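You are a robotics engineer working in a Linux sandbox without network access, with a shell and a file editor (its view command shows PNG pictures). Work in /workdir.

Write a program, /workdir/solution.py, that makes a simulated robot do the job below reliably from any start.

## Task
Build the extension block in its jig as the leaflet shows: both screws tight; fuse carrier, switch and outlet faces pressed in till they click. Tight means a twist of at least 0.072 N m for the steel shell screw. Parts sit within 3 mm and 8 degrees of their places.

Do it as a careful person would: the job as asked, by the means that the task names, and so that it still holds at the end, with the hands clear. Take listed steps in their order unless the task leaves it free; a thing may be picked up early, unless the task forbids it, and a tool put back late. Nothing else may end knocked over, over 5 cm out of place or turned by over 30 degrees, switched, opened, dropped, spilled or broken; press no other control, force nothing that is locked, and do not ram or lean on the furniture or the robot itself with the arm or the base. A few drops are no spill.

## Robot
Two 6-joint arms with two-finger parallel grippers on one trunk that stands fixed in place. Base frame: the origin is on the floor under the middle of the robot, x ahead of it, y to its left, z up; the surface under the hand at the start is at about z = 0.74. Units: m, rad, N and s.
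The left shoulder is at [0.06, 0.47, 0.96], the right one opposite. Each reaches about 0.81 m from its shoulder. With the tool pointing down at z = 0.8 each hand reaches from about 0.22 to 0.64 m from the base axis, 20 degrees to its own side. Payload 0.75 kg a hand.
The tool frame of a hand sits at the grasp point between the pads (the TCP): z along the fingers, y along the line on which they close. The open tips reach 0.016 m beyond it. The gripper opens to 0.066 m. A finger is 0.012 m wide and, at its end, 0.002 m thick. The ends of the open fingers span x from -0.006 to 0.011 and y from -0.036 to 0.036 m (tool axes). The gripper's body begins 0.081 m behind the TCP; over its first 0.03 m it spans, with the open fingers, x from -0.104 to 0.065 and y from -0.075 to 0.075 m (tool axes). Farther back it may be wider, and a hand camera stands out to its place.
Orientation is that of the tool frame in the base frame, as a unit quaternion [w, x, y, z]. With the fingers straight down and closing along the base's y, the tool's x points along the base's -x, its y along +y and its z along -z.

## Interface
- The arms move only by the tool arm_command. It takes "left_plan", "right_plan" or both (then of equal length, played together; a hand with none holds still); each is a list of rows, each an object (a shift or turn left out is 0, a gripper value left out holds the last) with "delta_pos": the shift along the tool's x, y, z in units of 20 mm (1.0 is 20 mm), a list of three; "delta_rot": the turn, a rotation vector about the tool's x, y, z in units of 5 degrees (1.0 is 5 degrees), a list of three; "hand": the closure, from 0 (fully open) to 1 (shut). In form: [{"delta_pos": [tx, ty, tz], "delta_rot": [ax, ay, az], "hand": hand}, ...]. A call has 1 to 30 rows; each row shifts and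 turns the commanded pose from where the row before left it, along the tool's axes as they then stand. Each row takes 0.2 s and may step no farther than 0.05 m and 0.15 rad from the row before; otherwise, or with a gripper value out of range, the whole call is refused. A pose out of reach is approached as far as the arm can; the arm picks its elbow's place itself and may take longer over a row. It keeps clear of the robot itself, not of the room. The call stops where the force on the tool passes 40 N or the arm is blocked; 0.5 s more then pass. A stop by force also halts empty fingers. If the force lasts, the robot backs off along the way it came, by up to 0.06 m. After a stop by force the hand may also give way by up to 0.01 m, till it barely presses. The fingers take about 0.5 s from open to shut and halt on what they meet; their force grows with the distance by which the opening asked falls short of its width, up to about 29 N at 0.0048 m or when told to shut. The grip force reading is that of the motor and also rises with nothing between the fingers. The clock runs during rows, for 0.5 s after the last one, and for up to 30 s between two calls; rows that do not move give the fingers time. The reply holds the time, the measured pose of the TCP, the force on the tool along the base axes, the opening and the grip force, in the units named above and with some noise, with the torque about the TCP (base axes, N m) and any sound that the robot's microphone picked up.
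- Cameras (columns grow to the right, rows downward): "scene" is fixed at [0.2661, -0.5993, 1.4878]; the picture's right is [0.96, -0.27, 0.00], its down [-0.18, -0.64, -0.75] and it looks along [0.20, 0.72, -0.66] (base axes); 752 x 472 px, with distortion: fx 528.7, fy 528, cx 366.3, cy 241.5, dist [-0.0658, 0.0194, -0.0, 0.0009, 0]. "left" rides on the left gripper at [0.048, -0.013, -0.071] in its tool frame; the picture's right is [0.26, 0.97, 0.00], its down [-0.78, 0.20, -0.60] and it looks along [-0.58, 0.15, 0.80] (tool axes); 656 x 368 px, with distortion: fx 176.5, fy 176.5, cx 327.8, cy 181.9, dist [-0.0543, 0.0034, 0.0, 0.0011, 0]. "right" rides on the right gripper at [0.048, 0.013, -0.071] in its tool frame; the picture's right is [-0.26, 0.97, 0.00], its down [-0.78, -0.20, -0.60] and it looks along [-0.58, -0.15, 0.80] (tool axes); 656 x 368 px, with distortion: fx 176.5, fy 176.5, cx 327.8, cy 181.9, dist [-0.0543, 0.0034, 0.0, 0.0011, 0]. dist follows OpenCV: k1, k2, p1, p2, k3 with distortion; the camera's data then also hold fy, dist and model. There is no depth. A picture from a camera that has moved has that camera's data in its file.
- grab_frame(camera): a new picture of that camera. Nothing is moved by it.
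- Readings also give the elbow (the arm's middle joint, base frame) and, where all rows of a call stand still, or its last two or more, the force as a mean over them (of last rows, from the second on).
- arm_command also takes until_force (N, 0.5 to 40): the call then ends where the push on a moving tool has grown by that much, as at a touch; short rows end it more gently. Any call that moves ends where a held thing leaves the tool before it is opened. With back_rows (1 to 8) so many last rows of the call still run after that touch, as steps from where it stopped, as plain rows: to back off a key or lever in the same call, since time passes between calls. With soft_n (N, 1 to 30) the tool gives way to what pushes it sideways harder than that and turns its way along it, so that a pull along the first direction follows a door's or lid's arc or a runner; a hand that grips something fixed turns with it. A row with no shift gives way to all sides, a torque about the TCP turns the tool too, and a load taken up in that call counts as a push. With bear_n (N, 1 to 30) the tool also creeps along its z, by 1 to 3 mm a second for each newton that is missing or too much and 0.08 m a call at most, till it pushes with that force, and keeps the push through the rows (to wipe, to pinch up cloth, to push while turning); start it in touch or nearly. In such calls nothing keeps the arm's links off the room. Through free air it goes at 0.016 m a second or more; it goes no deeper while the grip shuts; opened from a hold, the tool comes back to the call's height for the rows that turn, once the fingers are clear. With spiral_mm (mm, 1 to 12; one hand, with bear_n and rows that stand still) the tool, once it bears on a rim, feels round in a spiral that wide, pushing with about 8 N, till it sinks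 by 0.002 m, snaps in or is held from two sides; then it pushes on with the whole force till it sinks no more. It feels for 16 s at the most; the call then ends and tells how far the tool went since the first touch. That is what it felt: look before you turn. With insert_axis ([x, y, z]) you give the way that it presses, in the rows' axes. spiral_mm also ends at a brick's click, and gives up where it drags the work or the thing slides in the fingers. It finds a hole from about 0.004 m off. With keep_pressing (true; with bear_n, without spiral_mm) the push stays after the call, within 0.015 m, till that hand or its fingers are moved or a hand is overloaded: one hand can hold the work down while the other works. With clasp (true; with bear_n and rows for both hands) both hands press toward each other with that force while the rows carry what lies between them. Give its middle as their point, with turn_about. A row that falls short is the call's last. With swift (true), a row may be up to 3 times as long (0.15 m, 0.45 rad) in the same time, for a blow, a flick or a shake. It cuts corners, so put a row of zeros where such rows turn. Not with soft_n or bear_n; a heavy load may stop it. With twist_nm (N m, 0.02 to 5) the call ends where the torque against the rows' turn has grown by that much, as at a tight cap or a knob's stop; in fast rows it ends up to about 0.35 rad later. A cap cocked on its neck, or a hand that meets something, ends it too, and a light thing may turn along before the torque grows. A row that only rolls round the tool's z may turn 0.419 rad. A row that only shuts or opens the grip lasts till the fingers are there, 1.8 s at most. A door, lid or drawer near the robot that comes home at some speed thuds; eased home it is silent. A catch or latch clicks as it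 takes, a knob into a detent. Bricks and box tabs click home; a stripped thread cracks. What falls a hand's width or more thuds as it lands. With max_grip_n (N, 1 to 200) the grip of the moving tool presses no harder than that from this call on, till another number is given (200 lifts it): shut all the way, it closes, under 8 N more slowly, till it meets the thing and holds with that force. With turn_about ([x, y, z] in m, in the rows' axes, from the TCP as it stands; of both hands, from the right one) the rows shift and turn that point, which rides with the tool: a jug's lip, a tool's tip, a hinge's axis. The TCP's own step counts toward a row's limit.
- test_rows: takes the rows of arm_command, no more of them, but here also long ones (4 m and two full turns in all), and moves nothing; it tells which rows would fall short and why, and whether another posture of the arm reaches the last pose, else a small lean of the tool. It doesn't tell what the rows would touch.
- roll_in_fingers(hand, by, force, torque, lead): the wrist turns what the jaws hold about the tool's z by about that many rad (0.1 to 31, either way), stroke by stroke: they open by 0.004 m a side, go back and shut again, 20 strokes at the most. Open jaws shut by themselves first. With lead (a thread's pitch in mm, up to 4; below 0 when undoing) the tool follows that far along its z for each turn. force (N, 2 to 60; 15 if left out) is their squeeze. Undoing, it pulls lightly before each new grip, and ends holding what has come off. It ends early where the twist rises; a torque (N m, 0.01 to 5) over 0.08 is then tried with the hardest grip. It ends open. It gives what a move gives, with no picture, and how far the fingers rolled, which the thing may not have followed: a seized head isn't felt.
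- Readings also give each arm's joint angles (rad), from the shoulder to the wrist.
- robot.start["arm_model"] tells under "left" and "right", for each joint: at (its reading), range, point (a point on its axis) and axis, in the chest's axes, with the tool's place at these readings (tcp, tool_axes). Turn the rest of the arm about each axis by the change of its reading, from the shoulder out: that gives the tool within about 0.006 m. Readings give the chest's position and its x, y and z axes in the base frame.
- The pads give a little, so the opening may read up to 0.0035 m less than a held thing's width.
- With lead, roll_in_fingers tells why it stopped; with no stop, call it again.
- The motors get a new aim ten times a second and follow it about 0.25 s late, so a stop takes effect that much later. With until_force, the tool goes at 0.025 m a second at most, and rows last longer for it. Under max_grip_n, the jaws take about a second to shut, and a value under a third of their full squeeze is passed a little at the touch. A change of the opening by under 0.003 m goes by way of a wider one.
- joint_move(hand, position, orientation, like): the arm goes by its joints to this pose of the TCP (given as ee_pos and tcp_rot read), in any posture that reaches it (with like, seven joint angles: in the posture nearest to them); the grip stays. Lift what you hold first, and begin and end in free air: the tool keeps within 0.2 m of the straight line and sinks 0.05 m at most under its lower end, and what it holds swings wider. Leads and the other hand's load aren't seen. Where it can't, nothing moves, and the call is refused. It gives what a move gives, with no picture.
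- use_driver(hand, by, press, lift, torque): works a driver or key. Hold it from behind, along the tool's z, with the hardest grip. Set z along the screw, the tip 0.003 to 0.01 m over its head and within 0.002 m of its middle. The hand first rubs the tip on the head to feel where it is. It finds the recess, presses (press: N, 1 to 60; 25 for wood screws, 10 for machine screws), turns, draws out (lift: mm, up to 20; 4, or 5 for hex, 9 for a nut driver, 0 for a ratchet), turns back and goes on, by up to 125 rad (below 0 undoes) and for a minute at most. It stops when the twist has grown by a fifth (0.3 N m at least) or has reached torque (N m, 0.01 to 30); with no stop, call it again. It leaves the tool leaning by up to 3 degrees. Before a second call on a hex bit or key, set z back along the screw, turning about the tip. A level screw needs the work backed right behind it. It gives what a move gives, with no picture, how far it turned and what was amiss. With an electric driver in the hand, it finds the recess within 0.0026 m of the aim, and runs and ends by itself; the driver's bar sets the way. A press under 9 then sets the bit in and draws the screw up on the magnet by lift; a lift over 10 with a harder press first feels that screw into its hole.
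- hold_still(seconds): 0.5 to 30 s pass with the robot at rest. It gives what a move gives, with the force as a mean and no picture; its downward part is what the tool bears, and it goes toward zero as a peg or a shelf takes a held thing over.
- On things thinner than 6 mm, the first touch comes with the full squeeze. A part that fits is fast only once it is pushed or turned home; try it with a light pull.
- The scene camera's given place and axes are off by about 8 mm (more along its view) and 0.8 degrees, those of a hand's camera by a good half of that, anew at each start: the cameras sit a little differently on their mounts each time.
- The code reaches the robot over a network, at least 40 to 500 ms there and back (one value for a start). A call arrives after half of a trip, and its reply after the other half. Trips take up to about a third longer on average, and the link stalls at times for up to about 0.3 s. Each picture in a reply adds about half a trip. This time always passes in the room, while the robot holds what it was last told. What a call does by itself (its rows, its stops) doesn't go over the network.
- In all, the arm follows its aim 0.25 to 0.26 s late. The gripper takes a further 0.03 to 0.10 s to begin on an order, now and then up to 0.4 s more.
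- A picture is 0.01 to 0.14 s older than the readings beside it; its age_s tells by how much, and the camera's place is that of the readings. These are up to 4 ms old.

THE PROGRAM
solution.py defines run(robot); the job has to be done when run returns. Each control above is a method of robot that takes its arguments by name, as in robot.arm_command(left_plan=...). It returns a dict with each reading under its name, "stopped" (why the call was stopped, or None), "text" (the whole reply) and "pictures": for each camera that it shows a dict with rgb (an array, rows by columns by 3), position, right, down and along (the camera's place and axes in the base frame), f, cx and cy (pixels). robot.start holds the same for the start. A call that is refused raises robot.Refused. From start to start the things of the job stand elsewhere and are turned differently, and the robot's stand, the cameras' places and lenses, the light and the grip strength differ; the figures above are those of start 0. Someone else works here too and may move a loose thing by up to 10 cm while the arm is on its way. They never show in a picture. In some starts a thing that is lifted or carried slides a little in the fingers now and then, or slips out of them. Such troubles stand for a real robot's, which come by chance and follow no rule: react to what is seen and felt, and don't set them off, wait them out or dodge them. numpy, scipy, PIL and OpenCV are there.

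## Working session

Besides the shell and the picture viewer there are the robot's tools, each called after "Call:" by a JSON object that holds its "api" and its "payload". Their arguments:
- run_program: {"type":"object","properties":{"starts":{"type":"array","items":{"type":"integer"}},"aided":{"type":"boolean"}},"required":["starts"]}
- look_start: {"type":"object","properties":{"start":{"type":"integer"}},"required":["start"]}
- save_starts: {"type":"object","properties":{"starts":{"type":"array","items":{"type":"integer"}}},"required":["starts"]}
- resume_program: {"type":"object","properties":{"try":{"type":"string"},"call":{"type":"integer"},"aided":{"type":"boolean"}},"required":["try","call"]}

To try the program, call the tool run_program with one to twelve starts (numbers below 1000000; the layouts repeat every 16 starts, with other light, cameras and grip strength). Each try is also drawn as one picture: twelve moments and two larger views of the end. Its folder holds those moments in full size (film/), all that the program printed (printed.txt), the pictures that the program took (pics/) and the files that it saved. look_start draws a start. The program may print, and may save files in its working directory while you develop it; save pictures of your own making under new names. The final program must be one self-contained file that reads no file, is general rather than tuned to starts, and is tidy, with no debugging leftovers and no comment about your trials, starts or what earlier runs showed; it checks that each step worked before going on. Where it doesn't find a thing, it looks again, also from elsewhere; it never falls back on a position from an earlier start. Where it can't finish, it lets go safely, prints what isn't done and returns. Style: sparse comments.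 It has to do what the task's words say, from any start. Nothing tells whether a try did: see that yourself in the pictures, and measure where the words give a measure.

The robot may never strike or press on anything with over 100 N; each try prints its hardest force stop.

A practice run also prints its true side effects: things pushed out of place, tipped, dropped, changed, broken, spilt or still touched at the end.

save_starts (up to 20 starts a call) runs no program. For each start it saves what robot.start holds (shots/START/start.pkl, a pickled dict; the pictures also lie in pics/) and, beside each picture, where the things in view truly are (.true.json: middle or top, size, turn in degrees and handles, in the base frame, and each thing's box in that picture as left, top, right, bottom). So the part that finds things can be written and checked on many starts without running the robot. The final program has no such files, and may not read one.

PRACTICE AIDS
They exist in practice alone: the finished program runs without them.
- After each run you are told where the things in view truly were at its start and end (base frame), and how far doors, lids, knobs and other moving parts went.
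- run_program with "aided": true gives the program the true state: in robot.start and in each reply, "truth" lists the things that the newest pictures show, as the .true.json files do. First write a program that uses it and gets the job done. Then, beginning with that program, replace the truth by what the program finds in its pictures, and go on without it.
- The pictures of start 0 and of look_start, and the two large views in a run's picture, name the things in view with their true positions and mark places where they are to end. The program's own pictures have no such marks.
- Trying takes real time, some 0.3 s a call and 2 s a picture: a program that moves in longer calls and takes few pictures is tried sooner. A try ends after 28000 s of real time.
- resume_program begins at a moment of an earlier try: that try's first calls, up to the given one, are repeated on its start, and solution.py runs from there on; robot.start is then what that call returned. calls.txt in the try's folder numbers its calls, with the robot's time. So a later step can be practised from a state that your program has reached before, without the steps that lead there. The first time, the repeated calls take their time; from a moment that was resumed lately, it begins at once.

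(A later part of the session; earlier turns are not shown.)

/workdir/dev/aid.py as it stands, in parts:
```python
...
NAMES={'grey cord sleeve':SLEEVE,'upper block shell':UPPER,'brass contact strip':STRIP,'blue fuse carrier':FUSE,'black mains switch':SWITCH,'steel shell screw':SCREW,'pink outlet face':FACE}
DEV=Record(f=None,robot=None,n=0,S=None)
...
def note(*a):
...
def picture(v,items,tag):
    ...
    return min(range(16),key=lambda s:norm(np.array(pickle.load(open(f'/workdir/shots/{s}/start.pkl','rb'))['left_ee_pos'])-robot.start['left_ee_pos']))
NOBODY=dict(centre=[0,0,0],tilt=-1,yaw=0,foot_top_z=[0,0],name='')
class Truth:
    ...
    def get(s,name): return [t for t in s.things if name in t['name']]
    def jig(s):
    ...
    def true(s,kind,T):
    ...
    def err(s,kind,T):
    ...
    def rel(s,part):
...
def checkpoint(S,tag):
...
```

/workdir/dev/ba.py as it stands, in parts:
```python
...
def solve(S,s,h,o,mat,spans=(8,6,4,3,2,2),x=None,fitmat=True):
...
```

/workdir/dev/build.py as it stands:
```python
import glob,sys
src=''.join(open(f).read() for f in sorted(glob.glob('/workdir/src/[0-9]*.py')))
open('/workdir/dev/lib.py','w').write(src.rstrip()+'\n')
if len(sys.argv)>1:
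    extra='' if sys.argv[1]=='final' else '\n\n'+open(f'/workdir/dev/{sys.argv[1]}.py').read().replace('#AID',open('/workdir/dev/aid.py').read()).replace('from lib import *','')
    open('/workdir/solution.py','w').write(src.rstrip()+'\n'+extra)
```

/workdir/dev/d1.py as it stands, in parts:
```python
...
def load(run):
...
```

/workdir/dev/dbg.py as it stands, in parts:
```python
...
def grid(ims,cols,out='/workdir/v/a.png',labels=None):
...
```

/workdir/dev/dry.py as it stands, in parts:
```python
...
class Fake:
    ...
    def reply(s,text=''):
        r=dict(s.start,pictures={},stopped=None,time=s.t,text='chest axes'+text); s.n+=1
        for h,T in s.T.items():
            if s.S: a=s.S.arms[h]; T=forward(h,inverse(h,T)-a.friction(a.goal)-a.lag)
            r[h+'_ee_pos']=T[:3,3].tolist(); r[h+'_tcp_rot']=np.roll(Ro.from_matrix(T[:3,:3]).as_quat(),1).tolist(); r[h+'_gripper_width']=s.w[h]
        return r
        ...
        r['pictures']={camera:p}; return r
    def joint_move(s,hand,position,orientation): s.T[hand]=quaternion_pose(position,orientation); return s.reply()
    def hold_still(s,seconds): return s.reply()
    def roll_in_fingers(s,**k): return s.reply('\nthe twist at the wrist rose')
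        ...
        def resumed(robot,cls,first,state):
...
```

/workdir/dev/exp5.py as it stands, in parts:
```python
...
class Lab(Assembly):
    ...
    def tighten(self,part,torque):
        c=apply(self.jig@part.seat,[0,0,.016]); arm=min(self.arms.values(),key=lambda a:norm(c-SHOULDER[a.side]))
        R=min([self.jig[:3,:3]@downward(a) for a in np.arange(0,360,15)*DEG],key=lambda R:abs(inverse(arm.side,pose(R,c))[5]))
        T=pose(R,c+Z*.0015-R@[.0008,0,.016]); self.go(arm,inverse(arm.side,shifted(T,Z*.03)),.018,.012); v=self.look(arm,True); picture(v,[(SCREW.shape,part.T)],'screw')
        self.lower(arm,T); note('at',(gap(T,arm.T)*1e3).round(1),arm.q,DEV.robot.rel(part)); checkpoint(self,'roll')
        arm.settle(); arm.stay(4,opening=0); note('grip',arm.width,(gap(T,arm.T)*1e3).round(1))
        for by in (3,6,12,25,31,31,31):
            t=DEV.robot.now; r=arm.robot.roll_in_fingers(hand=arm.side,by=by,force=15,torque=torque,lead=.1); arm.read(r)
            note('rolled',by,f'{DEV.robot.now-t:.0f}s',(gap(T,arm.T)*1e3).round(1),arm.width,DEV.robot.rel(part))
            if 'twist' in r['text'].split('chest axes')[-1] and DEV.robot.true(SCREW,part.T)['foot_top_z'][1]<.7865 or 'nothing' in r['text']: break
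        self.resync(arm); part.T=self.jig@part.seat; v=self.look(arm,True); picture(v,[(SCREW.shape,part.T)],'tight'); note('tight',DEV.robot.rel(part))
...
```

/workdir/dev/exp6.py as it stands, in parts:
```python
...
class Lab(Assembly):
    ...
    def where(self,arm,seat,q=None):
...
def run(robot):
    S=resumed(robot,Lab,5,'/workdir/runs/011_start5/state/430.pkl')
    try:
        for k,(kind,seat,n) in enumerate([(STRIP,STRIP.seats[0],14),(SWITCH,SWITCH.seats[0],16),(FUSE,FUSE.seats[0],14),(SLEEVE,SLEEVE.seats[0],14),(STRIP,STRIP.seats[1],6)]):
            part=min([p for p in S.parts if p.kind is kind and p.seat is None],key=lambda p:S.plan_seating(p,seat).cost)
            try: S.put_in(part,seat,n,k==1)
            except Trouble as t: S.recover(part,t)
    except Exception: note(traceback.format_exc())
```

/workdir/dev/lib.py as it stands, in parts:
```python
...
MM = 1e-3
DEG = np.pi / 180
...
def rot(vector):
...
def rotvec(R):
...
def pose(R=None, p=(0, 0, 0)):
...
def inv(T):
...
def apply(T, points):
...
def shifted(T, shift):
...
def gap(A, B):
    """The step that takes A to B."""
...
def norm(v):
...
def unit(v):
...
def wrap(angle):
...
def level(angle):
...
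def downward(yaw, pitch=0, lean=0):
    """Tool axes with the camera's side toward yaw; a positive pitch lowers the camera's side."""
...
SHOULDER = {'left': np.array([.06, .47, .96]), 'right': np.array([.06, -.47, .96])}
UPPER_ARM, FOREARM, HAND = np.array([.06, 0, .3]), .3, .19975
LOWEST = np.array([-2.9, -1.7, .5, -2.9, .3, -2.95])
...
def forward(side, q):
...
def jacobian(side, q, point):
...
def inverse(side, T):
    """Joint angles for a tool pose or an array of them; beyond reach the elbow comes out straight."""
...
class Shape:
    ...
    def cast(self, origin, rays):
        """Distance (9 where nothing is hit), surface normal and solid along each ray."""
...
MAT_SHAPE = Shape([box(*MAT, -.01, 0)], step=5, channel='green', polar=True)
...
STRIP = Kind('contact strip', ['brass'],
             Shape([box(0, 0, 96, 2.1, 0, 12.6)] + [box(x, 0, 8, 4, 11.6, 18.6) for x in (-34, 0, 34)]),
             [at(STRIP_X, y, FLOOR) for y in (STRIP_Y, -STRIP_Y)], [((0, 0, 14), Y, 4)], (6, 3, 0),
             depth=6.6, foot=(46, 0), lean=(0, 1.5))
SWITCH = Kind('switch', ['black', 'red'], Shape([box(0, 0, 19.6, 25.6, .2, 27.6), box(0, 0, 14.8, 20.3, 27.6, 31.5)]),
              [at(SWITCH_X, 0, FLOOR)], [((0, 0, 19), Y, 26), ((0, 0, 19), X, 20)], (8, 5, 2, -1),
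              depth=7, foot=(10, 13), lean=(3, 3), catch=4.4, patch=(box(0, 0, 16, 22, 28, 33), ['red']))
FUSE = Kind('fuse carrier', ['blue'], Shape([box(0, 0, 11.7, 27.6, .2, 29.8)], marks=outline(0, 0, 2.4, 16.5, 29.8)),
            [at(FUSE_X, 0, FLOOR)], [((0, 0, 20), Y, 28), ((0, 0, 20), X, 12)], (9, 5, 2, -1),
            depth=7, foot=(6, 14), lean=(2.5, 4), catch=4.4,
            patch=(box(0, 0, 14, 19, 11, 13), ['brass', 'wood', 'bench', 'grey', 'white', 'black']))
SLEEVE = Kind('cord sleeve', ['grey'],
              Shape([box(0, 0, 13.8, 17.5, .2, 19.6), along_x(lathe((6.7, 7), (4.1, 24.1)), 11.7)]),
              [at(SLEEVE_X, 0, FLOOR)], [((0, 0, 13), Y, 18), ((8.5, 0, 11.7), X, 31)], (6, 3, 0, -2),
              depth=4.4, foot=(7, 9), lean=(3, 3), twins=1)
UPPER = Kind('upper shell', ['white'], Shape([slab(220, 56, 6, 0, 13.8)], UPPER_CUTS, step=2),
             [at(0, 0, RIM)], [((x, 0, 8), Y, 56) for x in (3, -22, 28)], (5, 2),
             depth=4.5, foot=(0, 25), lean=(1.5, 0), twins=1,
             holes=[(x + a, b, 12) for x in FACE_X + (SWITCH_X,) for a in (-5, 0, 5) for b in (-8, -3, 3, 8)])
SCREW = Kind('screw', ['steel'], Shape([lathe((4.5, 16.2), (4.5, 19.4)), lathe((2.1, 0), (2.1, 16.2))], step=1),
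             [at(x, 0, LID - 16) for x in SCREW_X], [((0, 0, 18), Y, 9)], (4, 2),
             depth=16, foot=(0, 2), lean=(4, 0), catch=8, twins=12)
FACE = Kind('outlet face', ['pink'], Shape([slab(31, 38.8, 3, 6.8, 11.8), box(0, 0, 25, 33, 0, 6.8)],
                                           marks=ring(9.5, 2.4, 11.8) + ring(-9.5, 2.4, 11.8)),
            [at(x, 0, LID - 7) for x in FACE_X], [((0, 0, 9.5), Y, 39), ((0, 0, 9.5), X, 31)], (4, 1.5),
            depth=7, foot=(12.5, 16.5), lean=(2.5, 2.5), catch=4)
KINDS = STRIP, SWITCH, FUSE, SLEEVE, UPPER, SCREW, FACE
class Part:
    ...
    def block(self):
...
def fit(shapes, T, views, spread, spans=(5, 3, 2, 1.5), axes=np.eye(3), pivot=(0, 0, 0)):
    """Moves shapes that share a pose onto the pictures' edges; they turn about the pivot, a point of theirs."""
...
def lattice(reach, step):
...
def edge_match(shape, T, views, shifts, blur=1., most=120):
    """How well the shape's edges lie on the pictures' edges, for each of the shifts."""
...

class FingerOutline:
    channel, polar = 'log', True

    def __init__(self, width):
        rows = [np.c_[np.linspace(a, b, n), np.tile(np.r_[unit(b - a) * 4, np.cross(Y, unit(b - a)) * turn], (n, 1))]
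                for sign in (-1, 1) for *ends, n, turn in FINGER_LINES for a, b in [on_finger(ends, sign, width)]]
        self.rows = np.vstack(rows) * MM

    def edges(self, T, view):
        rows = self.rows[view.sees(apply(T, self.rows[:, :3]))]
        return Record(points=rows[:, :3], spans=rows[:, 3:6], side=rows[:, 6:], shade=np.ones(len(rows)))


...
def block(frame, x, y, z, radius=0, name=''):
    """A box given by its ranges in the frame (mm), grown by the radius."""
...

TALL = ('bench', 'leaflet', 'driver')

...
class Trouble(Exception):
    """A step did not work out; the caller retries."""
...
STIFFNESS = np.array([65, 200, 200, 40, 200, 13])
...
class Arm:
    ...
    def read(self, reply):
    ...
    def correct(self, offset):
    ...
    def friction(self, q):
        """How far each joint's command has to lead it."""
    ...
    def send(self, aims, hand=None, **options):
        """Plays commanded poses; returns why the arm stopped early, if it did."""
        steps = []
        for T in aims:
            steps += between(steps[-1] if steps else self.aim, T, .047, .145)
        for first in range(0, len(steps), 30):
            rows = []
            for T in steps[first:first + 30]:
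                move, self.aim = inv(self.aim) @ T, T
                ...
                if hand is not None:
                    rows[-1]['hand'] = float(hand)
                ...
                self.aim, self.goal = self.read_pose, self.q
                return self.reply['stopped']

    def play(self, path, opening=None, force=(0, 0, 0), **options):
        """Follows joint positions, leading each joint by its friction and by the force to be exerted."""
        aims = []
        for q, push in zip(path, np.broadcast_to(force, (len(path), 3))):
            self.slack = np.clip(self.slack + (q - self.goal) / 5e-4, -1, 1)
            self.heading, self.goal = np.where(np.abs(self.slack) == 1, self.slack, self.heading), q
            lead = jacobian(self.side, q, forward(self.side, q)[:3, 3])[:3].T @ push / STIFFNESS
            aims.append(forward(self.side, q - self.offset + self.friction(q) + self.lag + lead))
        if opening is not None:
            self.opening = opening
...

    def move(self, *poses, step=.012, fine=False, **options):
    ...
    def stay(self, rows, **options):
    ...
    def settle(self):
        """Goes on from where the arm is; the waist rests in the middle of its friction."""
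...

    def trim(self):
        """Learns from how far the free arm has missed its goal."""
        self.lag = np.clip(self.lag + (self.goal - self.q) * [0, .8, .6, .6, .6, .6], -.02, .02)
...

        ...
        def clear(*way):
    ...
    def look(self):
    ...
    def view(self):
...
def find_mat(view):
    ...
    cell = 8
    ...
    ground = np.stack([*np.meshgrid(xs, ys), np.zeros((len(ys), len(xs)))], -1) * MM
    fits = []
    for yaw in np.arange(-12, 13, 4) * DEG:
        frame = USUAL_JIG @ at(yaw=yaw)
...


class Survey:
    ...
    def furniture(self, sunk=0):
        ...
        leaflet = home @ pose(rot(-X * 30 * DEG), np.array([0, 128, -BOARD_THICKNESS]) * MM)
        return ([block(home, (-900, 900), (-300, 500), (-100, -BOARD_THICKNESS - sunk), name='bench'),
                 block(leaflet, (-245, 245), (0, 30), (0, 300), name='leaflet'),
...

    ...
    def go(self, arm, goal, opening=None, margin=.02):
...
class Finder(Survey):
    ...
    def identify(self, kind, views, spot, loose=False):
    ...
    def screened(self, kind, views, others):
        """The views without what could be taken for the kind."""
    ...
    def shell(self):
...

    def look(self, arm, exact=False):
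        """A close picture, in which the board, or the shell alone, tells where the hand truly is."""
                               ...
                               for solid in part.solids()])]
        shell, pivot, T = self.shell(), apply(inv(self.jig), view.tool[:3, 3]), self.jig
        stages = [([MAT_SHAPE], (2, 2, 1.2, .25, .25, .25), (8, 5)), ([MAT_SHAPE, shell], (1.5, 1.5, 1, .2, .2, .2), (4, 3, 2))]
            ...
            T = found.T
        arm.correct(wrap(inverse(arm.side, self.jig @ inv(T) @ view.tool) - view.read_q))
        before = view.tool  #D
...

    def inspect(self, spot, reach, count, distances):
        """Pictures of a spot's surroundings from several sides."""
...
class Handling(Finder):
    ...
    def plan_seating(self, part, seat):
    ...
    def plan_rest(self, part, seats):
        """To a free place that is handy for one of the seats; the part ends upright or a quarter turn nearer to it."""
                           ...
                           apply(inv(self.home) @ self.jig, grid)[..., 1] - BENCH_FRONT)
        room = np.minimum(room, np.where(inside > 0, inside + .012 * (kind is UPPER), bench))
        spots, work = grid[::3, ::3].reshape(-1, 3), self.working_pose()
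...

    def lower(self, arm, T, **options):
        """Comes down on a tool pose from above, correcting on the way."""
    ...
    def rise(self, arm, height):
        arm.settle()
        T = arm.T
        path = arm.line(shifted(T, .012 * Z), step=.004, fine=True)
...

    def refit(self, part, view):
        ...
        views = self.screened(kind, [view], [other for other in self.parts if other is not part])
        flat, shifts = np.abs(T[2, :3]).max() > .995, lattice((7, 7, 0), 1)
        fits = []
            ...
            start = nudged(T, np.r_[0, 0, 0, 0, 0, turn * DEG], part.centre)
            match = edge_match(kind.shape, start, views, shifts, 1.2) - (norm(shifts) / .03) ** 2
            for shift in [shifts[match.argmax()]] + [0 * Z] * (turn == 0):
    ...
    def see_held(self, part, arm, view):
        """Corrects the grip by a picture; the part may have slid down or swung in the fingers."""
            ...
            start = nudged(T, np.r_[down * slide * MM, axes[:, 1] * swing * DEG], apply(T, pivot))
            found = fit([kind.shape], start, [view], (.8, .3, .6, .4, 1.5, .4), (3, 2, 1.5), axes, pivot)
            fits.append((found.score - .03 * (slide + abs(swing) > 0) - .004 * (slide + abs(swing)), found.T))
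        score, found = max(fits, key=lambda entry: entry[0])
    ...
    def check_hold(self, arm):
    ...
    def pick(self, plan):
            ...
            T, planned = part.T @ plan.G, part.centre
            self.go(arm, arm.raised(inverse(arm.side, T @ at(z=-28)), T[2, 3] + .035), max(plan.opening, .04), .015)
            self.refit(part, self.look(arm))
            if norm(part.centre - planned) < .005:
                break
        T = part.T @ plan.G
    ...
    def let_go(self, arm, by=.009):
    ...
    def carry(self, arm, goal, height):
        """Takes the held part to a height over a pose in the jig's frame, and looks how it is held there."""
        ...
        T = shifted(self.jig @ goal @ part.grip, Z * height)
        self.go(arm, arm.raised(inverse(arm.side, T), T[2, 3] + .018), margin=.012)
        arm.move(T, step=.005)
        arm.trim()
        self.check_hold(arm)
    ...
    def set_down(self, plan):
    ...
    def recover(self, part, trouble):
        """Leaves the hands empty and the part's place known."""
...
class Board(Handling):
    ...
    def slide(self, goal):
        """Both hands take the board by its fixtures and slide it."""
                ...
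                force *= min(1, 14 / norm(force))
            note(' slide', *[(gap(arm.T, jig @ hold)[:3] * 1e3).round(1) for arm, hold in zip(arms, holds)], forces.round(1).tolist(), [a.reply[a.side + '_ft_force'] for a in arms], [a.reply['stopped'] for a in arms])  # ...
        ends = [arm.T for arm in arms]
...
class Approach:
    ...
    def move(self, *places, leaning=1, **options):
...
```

```bash
cd /workdir; python3 - <<'E'
import re
def sub(f,a,b,n=1):
    s=open(f).read(); assert s.count(a)>=1,(f,a); open(f,'w').write(s.replace(a,b,n))
sub('src/00_geometry.py',"np.array([.06, 0, .3]), .3","np.array([.05955, 0, .3]), .3")
sub('src/30_room.py',"TALL = ('bench', 'leaflet', 'driver')","STAND = block(np.eye(4), (-300, 175), (-700, 700), (0, 860), name='stand')\nTALL = ('bench', 'leaflet', 'driver', 'stand')")
sub('src/50_survey.py',"return ([block(home, (-900, 900)","return ([STAND, block(home, (-900, 900)")
sub('src/40_arm.py',"""                return self.reply['stopped']
""","""                return self.reply['stopped']
            if 'out of reach' in self.reply['text']:
                self.aim, self.goal = self.command(self.q), self.q
                return 'out of reach'

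    def command(self, q, push=(0, 0, 0)):
        \"\"\"The pose to ask for: each joint is led by its friction and by the force to be exerted.\"\"\"
        lead = jacobian(self.side, q, forward(self.side, q)[:3, 3])[:3].T @ push / STIFFNESS
        return forward(self.side, q - self.offset + self.friction(q) + self.lag + lead)
""")
sub('src/40_arm.py',"""        \"\"\"Follows joint positions, leading each joint by its friction and by the force to be exerted.\"\"\"
        aims = []
        for q, push in zip(path, np.broadcast_to(force, (len(path), 3))):
""","""        aims = []
        for q in path:
""")
sub('src/40_arm.py',"""            lead = jacobian(self.side, q, forward(self.side, q)[:3, 3])[:3].T @ push / STIFFNESS
            aims.append(forward(self.side, q - self.offset + self.friction(q) + self.lag + lead))
""","""            aims.append(self.command(q, force))
""")
sub('src/40_arm.py',"""    def trim(self):
""","""    def relax(self):
        \"\"\"Goes on from where the arm is, with all joints in the middle of their friction, where none creeps.\"\"\"
        self.goal = self.q
        self.heading = self.slack = self.lag = np.zeros(6)

    def jog(self, step, heading, rows=1):
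        self.heading, self.slack, start, self.goal = heading, np.zeros(6), self.goal, self.goal + step
        return self.send([self.command(start + step * k / rows) for k in range(1, rows + 1)])

    def reset(self):
        \"\"\"The commanded pose drifts and cannot be read; after a move by the joints it is the measured one.\"\"\"
        self.relax()
        T = self.command(self.goal)
        self.read(self.robot.joint_move(hand=self.side, position=T[:3, 3].tolist(),
                                        orientation=np.roll(Rotation.from_matrix(T[:3, :3]).as_quat(), 1).tolist(),
                                        like=list(self.reply[self.side + '_joint angles'])))
        self.aim, self.goal = self.read_pose, self.q

    def trim(self):
""")
# look
s=open('src/55_finding.py').read()
a=s.index("        shell, pivot, T = self.shell()"); b=s.index("        arm.correct(wrap(inverse(arm.side, self.jig @ inv(T)")
s=s[:a]+"""        shell, pivot, T = self.shell(), apply(inv(self.jig), apply(view.tool, .02 * Z)), self.jig
        exact = exact and len(shell.edges(T, clear[0]).points) > 150
        if not (exact and again):
            T = fit([MAT_SHAPE], T, clear, (2, 2, 1.2, .25, .25, .25), (8, 5), pivot=pivot).T
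            found = fit([MAT_SHAPE, shell], T, clear, (1.5, 1.5, 1, .2, .2, .2), (4, 3, 2), pivot=pivot)
            T = found.T
        if exact:
            shifts = lattice((2, 2, 1) if again else (6, 6, 2), 1)
            T = shifted(T, shifts[(edge_match(shell, T, clear, shifts, 1., 200) - (norm(shifts) / .04) ** 2).argmax()])
            found = fit([shell], T, clear, (2, 2, 2, .6, .6, .6), (3, 2, 1.5, 1.5, 1.2), pivot=pivot)
            T = found.T
"""+s[b:]
s=s.replace("def look(self, arm, exact=False):","def look(self, arm, exact=False, again=False):")
open('src/55_finding.py','w').write(s)
sub('src/20_vision.py',"class FingerOutline:","""class Hidden:
    \"\"\"A shape without the edges that lie behind the screens, each a shape and its pose.\"\"\"

    def __init__(self, shape, screens):
        self.shape, self.screens, self.channel, self.polar = shape, screens, shape.channel, shape.polar

    def edges(self, T, view):
        edges = self.shape.edges(T, view)
        for screen, U in self.screens:
            origin = apply(inv(U), view.T[:3, 3])
            rays = apply(inv(U) @ T, edges.points) - origin
            if len(rays):
                keep = screen.cast(origin, unit(rays))[0] > norm(rays) - .0015
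                edges = Record(**{name: values[keep] for name, values in vars(edges).items()})
        return edges


class FingerOutline:""")
sub('src/60_handling.py',"""        fits = []
        for slide, swing in""","""        shape, fits = Hidden(kind.shape, [(self.shell(), self.jig)]), []
        for slide, swing in""")
sub('src/60_handling.py',"found = fit([kind.shape], start, [view], (.8, .3, .6, .4, 1.5, .4)","found = fit([shape], start, [view], (.8, .3, .6, .4, 1.5, .4)")
sub('src/60_handling.py',"- .004 * (slide + abs(swing)), found.T","- .004 * slide - .002 * abs(swing), found.T")
sub('src/60_handling.py',"""        arm.settle()
        arm.stay(4, opening=min(""","""        arm.relax()
        arm.stay(1)
        arm.stay(4, opening=min(""")
sub('src/60_handling.py',"""max(plan.opening, .04), .015)
""","""max(plan.opening, .04), .015)
            arm.reset()
            arm.stay(1)
""")
sub('src/60_handling.py',"""margin=.012)
        arm.move(T, step=.005)""","""margin=.012)
        arm.reset()
        arm.move(T, step=.005)""")
sub('src/60_handling.py',"lattice((7, 7, 0), 1)","lattice((11, 11, 0), 1)")
sub('src/60_handling.py',"- (norm(shifts) / .03) ** 2","- (norm(shifts) / .04) ** 2")
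sub('src/60_handling.py',"""        room = np.minimum(room, np.where(""","""        bench = np.minimum(bench, .3 - np.abs(grid[..., 0]))
        room = np.minimum(room, np.where(""")
sub('src/15_parts.py',"depth=4.5, foot=(0, 25)","depth=5, foot=(0, 25)")
E
cat > src/80_assembly.py <<'E'
# ---------------------------------------------------------------- putting the parts in

LIFT, WRIST = np.eye(6)[1], np.array([0, 0, 0, 1, 1, 1])


class Fitting:
    """A held part at its seat. The wrist steers it and the shoulder lifts it, since the waist only moves in jerks.

    A place is x, y, z and yaw of the part's foot, from the middle of the seat's rim in the jig's axes.
    """

    def __init__(self, arm, home):
        self.arm, self.part, self.kind = arm, arm.part, arm.part.kind
        self.rim = shifted(home, Z * self.kind.depth)
        self.out = np.r_[level(arm.q[0]) @ home[:3, :3], 0]
        self.across = self.out[[1, 0, 2, 3]] * [-1, 1, 0, 0]

    def held(self):
        return self.arm.T @ inv(self.part.grip)

    def place(self):
        return gap(np.eye(4), inv(self.rim) @ self.held())[[0, 1, 2, 5]]

    def height(self):
        return self.place()[2]

    def slopes(self):
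        return np.kron(np.eye(2), self.rim[:3, :3].T)[[0, 1, 2, 5]] @ jacobian(self.arm.side, self.arm.q, self.held()[:3, 3])

    def joint_step(self, step):
        return np.insert(np.linalg.solve(self.slopes()[:, [1, 3, 4, 5]], step), [0, 1], 0)

    def steer(self, place):
        """Sets the wrist so that the shoulder alone would take the part to the place."""
        tolerance = np.array([1, 1, 1, .0009, .0008, np.clip(1e-4 / self.kind.size, .0018, .006) + (self.kind is SCREW)])
        self.arm.relax()
        for _ in range(7):
            step = self.joint_step(place - self.place())
            step *= np.abs(step) > tolerance
            note('    steer', (step[3:] * 1e3).round(1))  #D
            if not step.any():
                break
            self.arm.jog(.9 * step, .75 * np.sign(step))

    def shoulder(self, rise, rows=2):
        self.arm.relax()
        return self.arm.jog(LIFT * rise / self.slopes()[2, 1], -np.sign(rise) * LIFT, rows)

    def lift(self, height):
        self.shoulder(height - self.height())
        for _ in range(5):
            if self.height() > height - .0007:
                break
            self.arm.jog(LIFT * (height + .0005 - self.height()) / self.slopes()[2, 1], -LIFT)
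        self.arm.relax()
        self.arm.stay(1)

    def stroke(self, place, push=.004):
        """Slides the part to a place on the rim while the shoulder leans on it."""
        step = self.joint_step((place - self.place()) * [1, 1, 0, 1])
        step[5] *= self.kind is not SCREW
        self.arm.relax()
        self.arm.goal = self.arm.goal - LIFT * push / self.slopes()[2, 1]
        return self.arm.jog(step, LIFT + WRIST * np.clip(step / .001, -1, 1), 3)


class Assembly(Board):
    def fetch(self, part, seat):
        """Picks the part up for its seat; one that lies badly for that is first set down handier."""
        plan = self.plan_seating(part, seat)
        for _ in range(3):
            note('plan', part.kind.name, plan.cost)  #D
            if plan.cost < (5 if part.kind is SCREW else 2.5):
                break
            rest = self.plan_rest(part, [seat])
            if rest.cost == np.inf:
                break
            now, part.T = part.T, self.jig @ rest.goal
            after, part.T = self.plan_seating(part, seat), now
            note('  rest', rest.cost, after.cost)  #D
            if plan.cost < after.cost + 1.5 + .3 * rest.cost + 2 * (part.kind is SCREW) and plan.cost < np.inf:
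                break
            self.pick(rest)
            self.set_down(rest)
            plan = self.plan_seating(part, seat)
        self.pick(plan)
        return plan

    def see(self, arm):
        self.check_hold(arm)
        self.see_held(arm.part, arm, self.look(arm, True, True))

    def hover(self, fitting):
        """Brings the held part level and close over its seat, and looks."""
        arm, T = fitting.arm, fitting.rim @ fitting.part.grip
        arm.move(shifted(T, .009 * Z), step=.003)
        arm.trim()
        arm.move(shifted(T, .004 * Z), step=.002, fine=True)
        arm.relax()
        arm.stay(1)
        self.see(arm)
E
cat > dev/exp7.py <<'E'
from lib import *
#AID
RNG=np.random.default_rng(3)
def f4(w): return (w*[1e3,1e3,1e3,1/DEG]).round(1).tolist()
class Lab(Assembly):
    def tz(self,arm):
        p=arm.part; p.T=arm.T@inv(p.grip); t=DEV.robot.true(p.kind,p.T); return round((t['foot_top_z'][0]-.752)*1e3-self.rimz,1),round((t['centre'][2]-.752)*1e3-self.rimz-p.kind.middle[2]*1e3,1),t['tilt']
    def isin(self,arm):
        z,c,t=self.tz(arm); k=arm.part.kind
        return c<{STRIP:-5.2,UPPER:-3.7,SLEEVE:-3}.get(k,-1.7) and t<(2.5 if k in(STRIP,UPPER) else 8)
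    def by_truth(self,part,taken=()):
        t=DEV.robot.true(part.kind,part.T)
        if 0<=t['tilt']<3:
            R=rot(Z*t['yaw']*DEG); U=self.jig@inv(DEV.robot.jig())@pose(R,t['centre']-R@part.kind.middle); U[2,3]=self.jig[2,3]+t['foot_top_z'][0]-.752; part.place(U); return True
    def find(self,part,*a):
        self.inspect(part.centre,40,1,(.14,.2))
        if not self.by_truth(part): super().find(part,*a)
    def state(self,F):
        T=inv(F.rim)@F.held(); return f4(F.place()),'t',(rotvec(T)[:2]/DEG).round(1).tolist()
    def trial(self,F,off,tag):
        arm=F.arm; self.hover(F); note('  hover',*self.state(F),'true',self.tz(arm))
        if F.height()<.002: F.lift(.003)
        F.steer(off); a=F.place(); F.shoulder(-.004-F.height(),3); b=F.place(); fr=arm.reply[arm.side+'_ft_force']; self.see(arm); ok=self.isin(arm)
        note('PECK',F.kind.name,tag,'IN' if ok else 'no','off',f4(off),'from',f4(a),'read',f4(b),'seen',*self.state(F),'true',self.tz(arm),fr)
        if ok: return True
        c=F.place()*[1,1,0,0] if tag%2 else np.zeros(4); sign=1
        for t in (0,.5,1,1.5,1.7,1,.3,-.3,-.8,-1.3,-1.7,-2):
            sign=-sign; r=1.9*sign; F.stroke(c+(F.out*r+F.across*t)*MM); p=F.place()-c; ok=self.isin(arm)
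            note('   stroke',r,t,'->',(np.array([p@F.out,p@F.across,p[2],p[3]/DEG/1e3])*1e3).round(1),'true',self.tz(arm),arm.reply[arm.side+'_ft_force'],'IN' if ok else '')
            if ok or self.tz(arm)[2]>9: break
        b=F.place(); self.see(arm); note('SCRUB',F.kind.name,tag,'IN' if ok else 'no','read',f4(b),'seen',*self.state(F),'true',self.tz(arm),DEV.robot.rel(F.part))
        return ok
    def press(self,F,forces):
        arm=F.arm; arm.sounds.clear(); n=arm.T; arm.relax()
        for f in forces:
            arm.move(shifted(n,Z*(arm.T[2,3]-n[2,3]-.002)),step=.001,force=-Z*f,fine=True)
            note('  press',f,f4(F.place()),self.tz(arm),arm.sounds,arm.reply[arm.side+'_ft_force'])
            if 'snap' in arm.sounds: break
        arm.relax(); arm.stay(1); self.see(arm); note('  pressed',*self.state(F))
    def put_in(self,part,seat,n):
        kind=part.kind; plan=self.fetch(part,seat); arm=plan.arm; self.carry(arm,plan.goal,kind.depth+.012)
        if norm(rotvec(inv(seat)@plan.goal))>.1: part.grip=inv(seat)@plan.goal@part.grip
        F=Fitting(arm,self.jig@seat); self.rimz=(seat[2,3]+kind.depth)*1e3
        note('HOVER',kind.name,arm.side,arm.q,'tool',(inv(F.rim)@arm.T)[:3,:3].round(2).tolist(),*self.state(F),self.tz(arm)); checkpoint(self,'hover')
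        assert abs(F.height()-.012)<.006 or DRY,'hover height'
        for k in range(n+4):
            u=RNG.uniform(0,7); off=np.r_[np.cos(u),np.sin(u),0,0]*MM*(k%2)
            if k>n:
                t=DEV.robot.true(kind,F.held()); e=(apply(inv(DEV.robot.jig()@seat),t['centre'])-apply(inv(F.rim)@F.held(),kind.middle)); off=np.r_[-e[:2],0,0]; note('  aid',f4(off))
            ok=self.trial(F,off,k)
            if ok and k>=n-1: break
            F.lift(.004); note('  lifted',*self.state(F),self.tz(arm))
        if not ok: raise Trouble('not in')
        self.press(F,(4,6,8,11,14,18) if kind in(FUSE,SWITCH) else (2,4) if kind is not FACE else (3,6,9))
        snapped='snap' in arm.sounds; self.let_go(arm); where=part.T; part.T=self.jig@seat; part.seat=seat
        if kind is SCREW: part.T=shifted(part.T,Z*(where[2,3]-part.T[2,3]))
        self.rise(arm,.03); v=self.look(arm,True); picture(v,[(kind.shape,part.T)],'done'); note('DONE',kind.name,DEV.robot.rel(part))
        if kind is FACE and not snapped:
            R=arm.T[:3,:3]; T=pose(R,apply(part.T,[0,0,.0118+.004])-R@[.0034,0,.016]); arm.move(shifted(T,Z*.008),step=.005,opening=0); arm.trim(); arm.move(T,step=.002,fine=True); arm.sounds.clear()
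            for f in(4,7,10,14,18,22):
                arm.move(shifted(T,-Z*.004),step=.001,force=-Z*f,fine=True); note('  top',f,(gap(T,arm.T)[:3]*1e3).round(1),DEV.robot.rel(part),arm.sounds)
                if 'snap' in arm.sounds: break
            self.rise(arm,.03); v=self.look(arm,True); picture(v,[(kind.shape,part.T)],'done'); note('DONE',kind.name,DEV.robot.rel(part))
    def tighten(self,part,torque):
        c=apply(self.jig@part.seat,[0,0,.016]); arm=min(self.arms.values(),key=lambda a:norm(c-SHOULDER[a.side]))
        R=min([self.jig[:3,:3]@downward(a) for a in np.arange(0,360,15)*DEG],key=lambda R:abs(inverse(arm.side,pose(R,c))[5]))
        T=pose(R,c+Z*.0015-R@[.0008,0,.016]); self.go(arm,inverse(arm.side,shifted(T,Z*.03)),.018,.012); arm.reset(); arm.stay(1); v=self.look(arm,True); picture(v,[(SCREW.shape,part.T)],'screw')
        top=DEV.robot.true(SCREW,part.T)['foot_top_z'][1]-.752; T=shifted(T,Z*max(0,top-.0333-.003))
        self.lower(arm,T); note('at',(gap(T,arm.T)*1e3).round(1),arm.q,DEV.robot.rel(part)); checkpoint(self,'roll')
        arm.relax(); arm.stay(4,opening=0); note('grip',arm.width,(gap(T,arm.T)*1e3).round(1)); picture(arm.look(),[(SCREW.shape,part.T)],'screw')
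        for by in (3,6,12,25,31,31,31):
            t=DEV.robot.now; r=arm.robot.roll_in_fingers(hand=arm.side,by=by,force=15,torque=torque,lead=self.lead); arm.read(r)
            note('rolled',by,f'{DEV.robot.now-t:.0f}s',(gap(T,arm.T)*1e3).round(1),arm.width,DEV.robot.rel(part)); picture(arm.look(),[(SCREW.shape,part.T)],'screw')
            if 'twist' in r['text'].split('chest axes')[-1] and DEV.robot.true(SCREW,part.T)['foot_top_z'][1]<.7865 or 'nothing' in r['text']: break
        arm.aim=arm.read_pose; arm.opening=.018; self.rise(arm,.04); arm.reset(); arm.stay(1)
        part.T=self.jig@part.seat; v=self.look(arm,True); picture(v,[(SCREW.shape,part.T)],'tight'); note('TIGHT',DEV.robot.rel(part))
    def install(self,kind,seat,n):
        for _ in range(3):
            part=min([p for p in self.parts if p.kind is kind and p.seat is None],key=lambda p:self.plan_seating(p,seat).cost+norm(p.centre-(self.jig@seat)[:3,3]))
            try: self.put_in(part,seat,n); return True
            except Trouble as t:
                try: self.recover(part,t)
                except Trouble as t: note('TROUBLE again',t)
                n=1
DRY=False
def dry_patch():
    global DRY; DRY=True; Lab.isin=lambda s,a:RNG.random()<.3; Lab.tz=lambda s,a:(0,0,0)
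def run(robot):
    S=resumed(robot,Lab,5,'/workdir/runs/011_start5/state/430.pkl'); S.lead=.7
    try:
        for p in S.parts: note(p.kind.name,DEV.robot.err(p.kind,p.T)); p.kind in(FUSE,SWITCH) and S.by_truth(p)
        fails=0
        for kind in KINDS:
            for k,seat in enumerate(kind.seats):
                fails+=not S.install(kind,seat,(2 if kind is UPPER else 3) if k==0 else 1); checkpoint(S,f'{kind.name} {k}')
                assert fails<3
            if kind is SCREW:
                for k,p in enumerate([p for p in S.parts if p.kind is SCREW and p.seat is not None]): S.tighten(p,(.08,.12)[k])
        S.slide(S.home)
    except Exception: note(traceback.format_exc())
E
cd dev; sed -i 's/def joint_move(s,hand,position,orientation)/def joint_move(s,hand,position,orientation,like=None)/' dry.py; python3 build.py exp7; time python3 dry.py 5; tail -30 /tmp/log.txt | cut -c1-200; grep -c . /tmp/log.txt; grep "TROUBLE\|DONE\|HOVER\|pick" /tmp/log.txt | cut -c1-160
```

```text
time 727.200000000018 calls 635 pics 116
[571 625s c38] CHECKPOINT outlet face 1
[571 625s c39] plan outlet face inf
[571 625s c39] TROUBLE no way to grip the outlet face
[572 627s c39] plan outlet face inf
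[572 627s c39] TROUBLE no way to grip the outlet face
[572 627s c39] plan outlet face inf
[572 627s c39] TROUBLE no way to grip the outlet face
[572 627s c39] CHECKPOINT outlet face 2
[576 634s c40]    look 0.75 138 [-0.  0.  0.  0.  0.  0.]
[580 640s c40] handle left 0.16 [-248.4    0.    17. ] 15.0 [  1.3  -1.4   3.2 -12.3  -7.8   0.1]
[582 646s c40]    look 0.75 126 [ 0. -0.  0.  0.  0.  0.]
[586 652s c40] handle right 0.2 [188.993 -33.     17.636] 27.0 [ 1.5  1.9  4.8 11.2 -8.8 -0.1]
[588 654s c40]  slide [-6.4 -1.8 -4.7] [-10.7   5.1  -5.4] [[3.0, -0.3, 0.0], [2.4, 0.8, 0.0]] [[0.0, 0.3, -0.4], [0.1, -0.2, 0.1]] [None, None]
[590 657s c40]  slide [-4.7 -0.6 -4.2] [-5.4  0.7 -4.9] [[2.3, -0.3, 0.0], [1.6, 0.9, 0.0]] [[0.0, 0.3, -0.4], [0.1, -0.2, 0.1]] [None, None]
[592 659s c40]  slide [-3.5  0.1 -3.7] [-3.1 -0.8 -4.4] [[1.8, -0.3, 0.0], [1.1, 0.8, 0.0]] [[0.0, 0.3, -0.4], [0.1, -0.2, 0.1]] [None, None]
[594 661s c40]  slide [-2.6  0.4 -3.4] [-2.1 -1.3 -4.1] [[1.4, -0.3, 0.0], [0.8, 0.6, 0.0]] [[0.0, 0.3, -0.4], [0.1, -0.2, 0.1]] [None, None]
[596 663s c40]  slide [-2.   0.5 -3.1] [-1.5 -1.2 -3.8] [[1.1, -0.2, 0.0], [0.6, 0.4, 0.0]] [[0.0, 0.3, -0.4], [0.1, -0.2, 0.1]] [None, None]
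[598 665s c40]  slide [-1.6  0.5 -2.8] [-1.2 -1.1 -3.5] [[0.9, -0.1, 0.0], [0.4, 0.2, 0.0]] [[0.0, 0.3, -0.4], [0.1, -0.2, 0.1]] [None, None]
[600 668s c40]  slide [-1.3  0.5 -2.6] [-1.  -0.9 -3.3] [[0.7, -0.0, 0.0], [0.2, 0.1, 0.0]] [[0.0, 0.3, -0.4], [0.1, -0.2, 0.1]] [None, None]
[602 670s c40]  slide [-1.   0.4 -2.5] [-0.9 -0.8 -3.1] [[0.5, 0.0, 0.0], [0.1, -0.0, 0.0]] [[0.0, 0.3, -0.4], [0.1, -0.2, 0.1]] [None, None]
[604 672s c40]  slide [-0.8  0.3 -2.3] [-0.7 -0.6 -3. ] [[0.4, 0.1, 0.0], [0.0, -0.1, 0.0]] [[0.0, 0.3, -0.4], [0.1, -0.2, 0.1]] [None, None]
[606 674s c40]  slide [-0.6  0.2 -2.2] [-0.6 -0.5 -2.9] [[0.3, 0.1, 0.0], [-0.1, -0.2, 0.0]] [[0.0, 0.3, -0.4], [0.1, -0.2, 0.1]] [None, None]
[608 676s c40]  slide [-0.5  0.2 -2.2] [-0.5 -0.4 -2.8] [[0.2, 0.1, 0.0], [-0.2, -0.3, 0.0]] [[0.0, 0.3, -0.4], [0.1, -0.2, 0.1]] [None, None]
[610 679s c40]  slide [-0.4  0.1 -2.1] [-0.5 -0.4 -2.7] [[0.2, 0.1, 0.0], [-0.2, -0.3, 0.0]] [[0.0, 0.3, -0.4], [0.1, -0.2, 0.1]] [None, None]
[612 681s c41]  slide [-0.3  0.1 -2. ] [-0.4 -0.3 -2.6] [[0.1, 0.2, 0.0], [-0.3, -0.4, 0.0]] [[0.0, 0.3, -0.4], [0.1, -0.2, 0.1]] [None, None]
[614 683s c41]  slide [-0.3  0.1 -2. ] [-0.4 -0.3 -2.6] [[0.1, 0.2, 0.0], [-0.4, -0.4, 0.0]] [[0.0, 0.3, -0.4], [0.1, -0.2, 0.1]] [None, None]
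[616 685s c41]  slide [-0.2  0.1 -2. ] [-0.3 -0.2 -2.5] [[0.1, 0.2, 0.0], [-0.4, -0.5, 0.0]] [[0.0, 0.3, -0.4], [0.1, -0.2, 0.1]] [None, None]
[618 687s c41]  slide [-0.2  0.  -1.9] [-0.3 -0.2 -2.4] [[0.0, 0.2, 0.0], [-0.5, -0.5, 0.0]] [[0.0, 0.3, -0.4], [0.1, -0.2, 0.1]] [None, None]
[620 690s c41]  slide [-0.1  0.  -1.9] [-0.3 -0.2 -2.4] [[0.0, 0.2, 0.0], [-0.5, -0.5, 0.0]] [[0.0, 0.3, -0.4], [0.1, -0.2, 0.1]] [None, None]
[635 727s c42] jig 0.75 [0. 0. 0. 0. 0. 0.]
563
[1 0s c2] pick contact strip left cost 0.36 0.36 tilt 0.16 q [-0.561  0.525  1.825  0.003  0.79   0.99 ]
[17 28s c3] HOVER contact strip left [-0.812  0.775  1.211  0.009  1.152 -2.401] tool [[1.0, -0.0, -0.0], [-0.0, -1.0, 0.01], [-0.0, -0.01, -1.0]] [1.4, 1.2, 17
[54 55s c6] DONE contact strip true [-205.    0.    9.] yaw 0 tilt 0 z [0, 19]
[54 55s c6] pick contact strip left cost 0.36 0.36 tilt 0.44 q [-0.513  0.606  1.669  0.004  0.86   1.037]
[70 82s c7] HOVER contact strip left [-0.839  0.729  1.294  0.009  1.114 -2.428] tool [[1.0, -0.0, -0.0], [-0.0, -1.0, 0.01], [-0.0, -0.01, -1.0]] [1.3, 1.1, 17
[85 93s c8] DONE contact strip true [-205.    0.    9.] yaw 0 tilt 0 z [0, 19]
[85 93s c8] pick switch right cost 0.15 0.03 tilt 7.5 q [ 0.728  0.879  1.136 -0.125  1.19  -1.035]
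[101 121s c10] HOVER switch right [0.882 0.894 0.967 0.082 1.178 2.41 ] tool [[-0.99, 0.0, -0.13], [-0.0, 1.0, 0.01], [0.13, 0.01, -0.99]] [-1.6, 1.4, 18.5, -0.
[151 172s c13] DONE switch true [189.  53.  16.] yaw 13 tilt 0 z [0, 32]
[151 172s c13] pick fuse carrier right cost 2.39 1.96 tilt 15.0 q [0.948 0.627 1.644 0.2   1.074 0.627]
[167 198s c14] HOVER fuse carrier right [0.884 0.907 0.961 0.177 1.08  2.371] tool [[-0.97, 0.0, -0.25], [-0.0, 1.0, 0.01], [0.25, 0.01, -0.97]] [-1.6, 1.5, 18.
[216 249s c17] DONE fuse carrier true [ 159. -149.   15.] yaw -79 tilt 0 z [0, 30]
[216 249s c17] pick cord sleeve left cost 1.02 0.14 tilt 15.03 q [-0.543  0.804  1.33  -0.312  0.983 -1.57 ]
[239 294s c19] pick cord sleeve right cost 0.74 0.49 tilt 0.0 q [ 0.928  0.765  1.359  0.     1.017 -0.134]
[254 319s c20] HOVER cord sleeve right [ 0.87   0.865  1.034  0.018  1.209 -0.722] tool [[1.0, -0.0, -0.04], [0.0, -1.0, 0.01], [-0.04, -0.01, -1.0]] [-1.6, 1.4
[297 352s c23] DONE cord sleeve true [-103.   64.   10.] yaw 248 tilt 0 z [0, 20]
[297 352s c23] pick upper shell left cost 0.36 0.36 tilt 0.31 q [-1.048  0.739  1.425  0.001  0.972  0.509]
[312 374s c25] HOVER upper shell left [-0.877  0.863  1.003 -0.015  1.244  0.683] tool [[-1.0, -0.0, 0.03], [0.0, 1.0, 0.01], [-0.03, 0.01, -1.0]] [1.5, 1.3, 18
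[341 396s c27] DONE upper shell true [  -0. -107.    7.] yaw 0 tilt 0 z [0, 14]
[341 396s c27] pick screw left cost 0.44 0.0 tilt 0.0 q [-0.589  0.377  2.095  0.     0.669 -2.175]
[356 417s c28] HOVER screw left [-0.729  0.577  1.504 -0.013  1.046 -1.785] tool [[0.87, -0.5, 0.02], [-0.5, -0.87, 0.0], [0.01, -0.01, -1.0]] [0.9, 0.9, 16.4, 
[400 449s c30] DONE screw true [ -16. -178.   -2.] yaw 49 tilt 0 z [-12, 8]
[400 449s c30] pick screw left cost 2.55 0.3 tilt 22.5 q [-0.953  0.428  2.092  0.475  0.856  0.77 ]
[416 476s c31] HOVER screw left [-0.868  0.843  1.062 -0.295  0.944 -2.315] tool [[0.92, 0.0, 0.38], [-0.0, -1.0, 0.01], [0.38, -0.01, -0.92]] [1.2, 1.3, 18.8, 
[432 489s c32] DONE screw true [ -16. -178.   -2.] yaw 49 tilt 0 z [-12, 8]
[464 523s c34] pick outlet face left cost 0.0 0.0 tilt 0.0 q [-0.69   0.503  1.896  0.     0.743 -2.276]
[478 542s c34] HOVER outlet face left [-0.775  0.641  1.41  -0.011  1.067 -2.355] tool [[1.0, 0.0, 0.02], [-0.0, -1.0, 0.01], [0.02, -0.01, -1.0]] [1.0, 1.0, 16
[521 576s c36] DONE outlet face true [-113. -227.   -6.] yaw 235 tilt 0 z [-12, 0]
[531 586s c37] DONE outlet face true [-113. -227.   -6.] yaw 235 tilt 0 z [-12, 0]
[531 586s c37] pick outlet face left cost 0.0 0.0 tilt 0.0 q [-0.831  0.43   2.04   0.     0.672 -2.417]
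[545 601s c37] HOVER outlet face left [-0.82   0.722  1.262 -0.011  1.133 -2.401] tool [[1.0, 0.0, 0.03], [-0.0, -1.0, 0.01], [0.03, -0.01, -1.0]] [1.1, 1.0, 17
[561 615s c38] DONE outlet face true [-113. -227.   -6.] yaw 235 tilt 0 z [-12, 0]
[571 625s c38] DONE outlet face true [-113. -227.   -6.] yaw 235 tilt 0 z [-12, 0]
[571 625s c39] TROUBLE no way to grip the outlet face
[572 627s c39] TROUBLE no way to grip the outlet face
[572 627s c39] TROUBLE no way to grip the outlet face
real	0m43.504s
user	0m42.227s
sys	0m0.395s
```

```bash
cd /workdir/dev; head -12 /tmp/log.txt | cut -c1-200; python3 - <<'E'
import pickle,numpy as np
from lib import *
d=pickle.load(open('/workdir/runs/011_start5/state/430.pkl','rb'))
np.set_printoptions(precision=2,suppress=True)
print(d['jig'][:3,3],d['home'][:3,3])
for n,T,s,g in d['parts']: print(n,(inv(d['jig'])@T)[:3,3]*1e3,T[:3,3],T[2,:3])
E
```

```text
[1 0s c2] outlet face err [183.  52.  12.] tilt 0/0 yaw -90/145.0
[1 0s c2] outlet face err [134.  -3.  -1.] tilt 0/0 yaw -138/-137.0
[1 0s c2] outlet face err [121.  37.  12.] tilt 0/0 yaw -90/145.0
[1 0s c2] fuse carrier err [ 0. -0.  1.] tilt 0/0 yaw 12/-169.0
[1 0s c2] switch err [-99.  54.  -0.] tilt 0/0 yaw -120/-77.0
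[1 0s c2] contact strip err [ 1. -0.  0.] tilt 0/0 yaw 90/-90.0
[1 0s c2] contact strip err [ 1. -0.  0.] tilt 0/0 yaw 90/-90.0
[1 0s c2] upper shell err [0. 1. 0.] tilt 0/0 yaw -90/-90.0
[1 0s c2] cord sleeve err [-0.  0. -0.] tilt 0/0 yaw 158/158.0
[1 0s c2] screw err [ 72. 193.  12.] tilt 0/0 yaw -90/-41.0
[1 0s c2] screw err [119. 208.  12.] tilt 0/0 yaw -90/-41.0
[1 0s c2] plan contact strip 0.36
[0.41 0.05 0.75] [0.55 0.05 0.75]
outlet face [-165.    -43.97    0.  ] [0.37 0.21 0.75] [0. 0. 1.]
outlet face [-265.18  299.92  -12.55] [0.71 0.32 0.74] [0. 0. 1.]
outlet face [-150.07 -105.77    0.  ] [0.31 0.2  0.75] [0. 0. 1.]
fuse carrier [ 159.1  -148.55    0.95] [ 0.27 -0.11  0.75] [0. 0. 1.]
switch [135.19 -45.56  -0.2 ] [ 0.37 -0.09  0.75] [0. 0. 1.]
contact strip [-204.57   40.77   -0.1 ] [0.45 0.25 0.75] [-0.   -0.01  1.  ]
contact strip [-204.83    0.64    0.15] [0.41 0.25 0.75] [ 0. -0.  1.]
upper shell [  -0.59 -106.95    0.32] [0.31 0.05 0.75] [0. 0. 1.]
cord sleeve [-100.04   71.52   -0.3 ] [0.48 0.15 0.75] [-0.  0.  1.]
screw [-209.3  -105.92    0.  ] [0.31 0.26 0.75] [0. 0. 1.]
screw [-224.11  -58.64    0.  ] [0.35 0.27 0.75] [0. 0. 1.]
```

```bash
cd /workdir/dev; python3 - <<'E'
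s=open('exp7.py').read()
a=s.index("    def find(self,part,*a):"); b=s.index("    def state(self,F):")
s=s[:a]+'''    def find(self,part,*a):
        kind=part.kind; M=self.jig@inv(DEV.robot.jig()); close=self.inspect(part.centre,30,3,(.12,.17))
        L=[apply(M,t['centre']) for t in DEV.robot.things if NAMES.get(t['name']) is kind]
        L=[c for c in L if all(norm((c-p.centre)[:2])>.008 for p in self.parts if p is not part and p.kind is kind)]
        if not L: return super().find(part)
        spot=min(L,key=lambda c:norm(c-part.centre))
        if norm(spot-part.centre)>.03: close=self.inspect(spot,20,3,(.12,.17))
        part.T=shifted(part.T,spot-part.centre)
        if not self.by_truth(part):
            found=self.identify(kind,self.screened(kind,close,[p for p in self.parts if p is not part]),spot)
            if found: part.place(found.T); note('  find',found.worth,DEV.robot.err(kind,found.T)); [picture(v,[(kind.shape,found.T)],'find') for v in close]
'''+s[b:]
s=s.replace("""        for p in S.parts: note(p.kind.name,DEV.robot.err(p.kind,p.T)); p.kind in(FUSE,SWITCH) and S.by_truth(p)
""","")
s=s.replace("""            for k,seat in enumerate(kind.seats):
""","""            if kind in(FUSE,SCREW): [S.find(p) for p in S.parts if p.kind is kind]
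            for k,seat in enumerate(kind.seats[:2]):
""").replace("        S.slide(S.home)\n","")
open('exp7.py','w').write(s)
E
python3 build.py exp7; python3 dry.py 5; tail -5 /tmp/log.txt | cut -c1-200
```

```text
time 705.700000000014 calls 605 pics 127
[602 703s c44]   top 18 [-10.1  11.  -29.4] true [-113. -227.   -6.] yaw 235 tilt 0 z [-12, 0] []
[603 704s c44]   top 22 [-12.8  13.9 -36. ] true [-113. -227.   -6.] yaw 235 tilt 0 z [-12, 0] []
[605 706s c44]    look 0.75 264 [-0.  0.  0.  0.  0.  0.]
[605 706s c44] DONE outlet face true [-113. -227.   -6.] yaw 235 tilt 0 z [-12, 0]
[605 706s c44] CHECKPOINT outlet face 1
```

Call:
{"api": "resume_program", "payload": {"try": "011_start5", "call": 430, "aided": true}}

```text
start 5: the program ran to its end; ended at 1180 s after 16 calls; force stops 0; side effects: block strip is still touched; picture: runs/013_start5/film.png
truly, at the start (base frame, m): grey cord sleeve middle [0.614, 0.148, 0.762], turned 158.0 degrees; upper block shell middle [0.443, 0.045, 0.759], turned -90.0 degrees; brass contact strip middle [0.59, 0.25, 0.761], turned -90.0 degrees; brass contact strip middle [0.55, 0.25, 0.761], turned -90.0 degrees; blue fuse carrier middle [0.401, -0.114, 0.767], turned -169.0 degrees; black mains switch middle [0.603, -0.144, 0.768], turned -77.0 degrees; steel shell screw middle [0.339, 0.043, 0.75], turned -117.0 degrees; steel shell screw middle [0.372, 0.061, 0.75], turned -41.0 degrees; pink outlet face middle [0.716, 0.313, 0.746], turned -137.0 degrees; pink outlet face middle [0.35, -0.077, 0.746], turned -90.0 degrees; pink outlet face middle [0.323, 0.158, 0.746], turned 145.0 degrees; cross screwdriver middle [0.444, -0.192, 0.858], turned 92.0 degrees; extension block work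 board middle [0.505, 0.045, 0.775], turned -90.0 degrees; panda eye middle [0.478, 0.405, 0.761], turned -90.0 degrees; lower block shell middle [0.55, 0.045, 0.765], turned -90.0 degrees; black panda ear middle [0.424, 0.485, 0.763], turned -90.0 degrees
truly, at the end (base frame, m): grey cord sleeve middle [0.481, 0.149, 0.762], turned 158.0 degrees; upper block shell middle [0.32, 0.046, 0.759], turned -89.0 degrees; brass contact strip middle [0.456, 0.251, 0.761], turned -90.0 degrees; brass contact strip middle [0.425, 0.085, 0.778], turned 91.0 degrees; blue fuse carrier middle [0.281, -0.115, 0.767], turned -167.0 degrees; black mains switch middle [0.38, -0.083, 0.768], turned -122.0 degrees; steel shell screw middle [0.312, 0.263, 0.755], turned 155.0 degrees; steel shell screw middle [0.362, 0.274, 0.755], turned -173.0 degrees; pink outlet face middle [0.716, 0.313, 0.746], turned -137.0 degrees; pink outlet face middle [0.385, 0.207, 0.758], turned 89.0 degrees; pink outlet face middle [0.322, 0.198, 0.758], turned 90.0 degrees; lower block shell middle [0.418, 0.046, 0.765], turned -90.0 degrees; extension block work board middle [0.373, 0.046, 0.775], turned -90.0 degrees; cross screwdriver middle [0.315, -0.191, 0.858], turned 150.0 degrees; panda eye middle [0.478, 0.405, 0.761], turned -90.0 degrees; extension block leaflet middle [0.75, -0.076, 0.873], turned -91.0 degrees
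```

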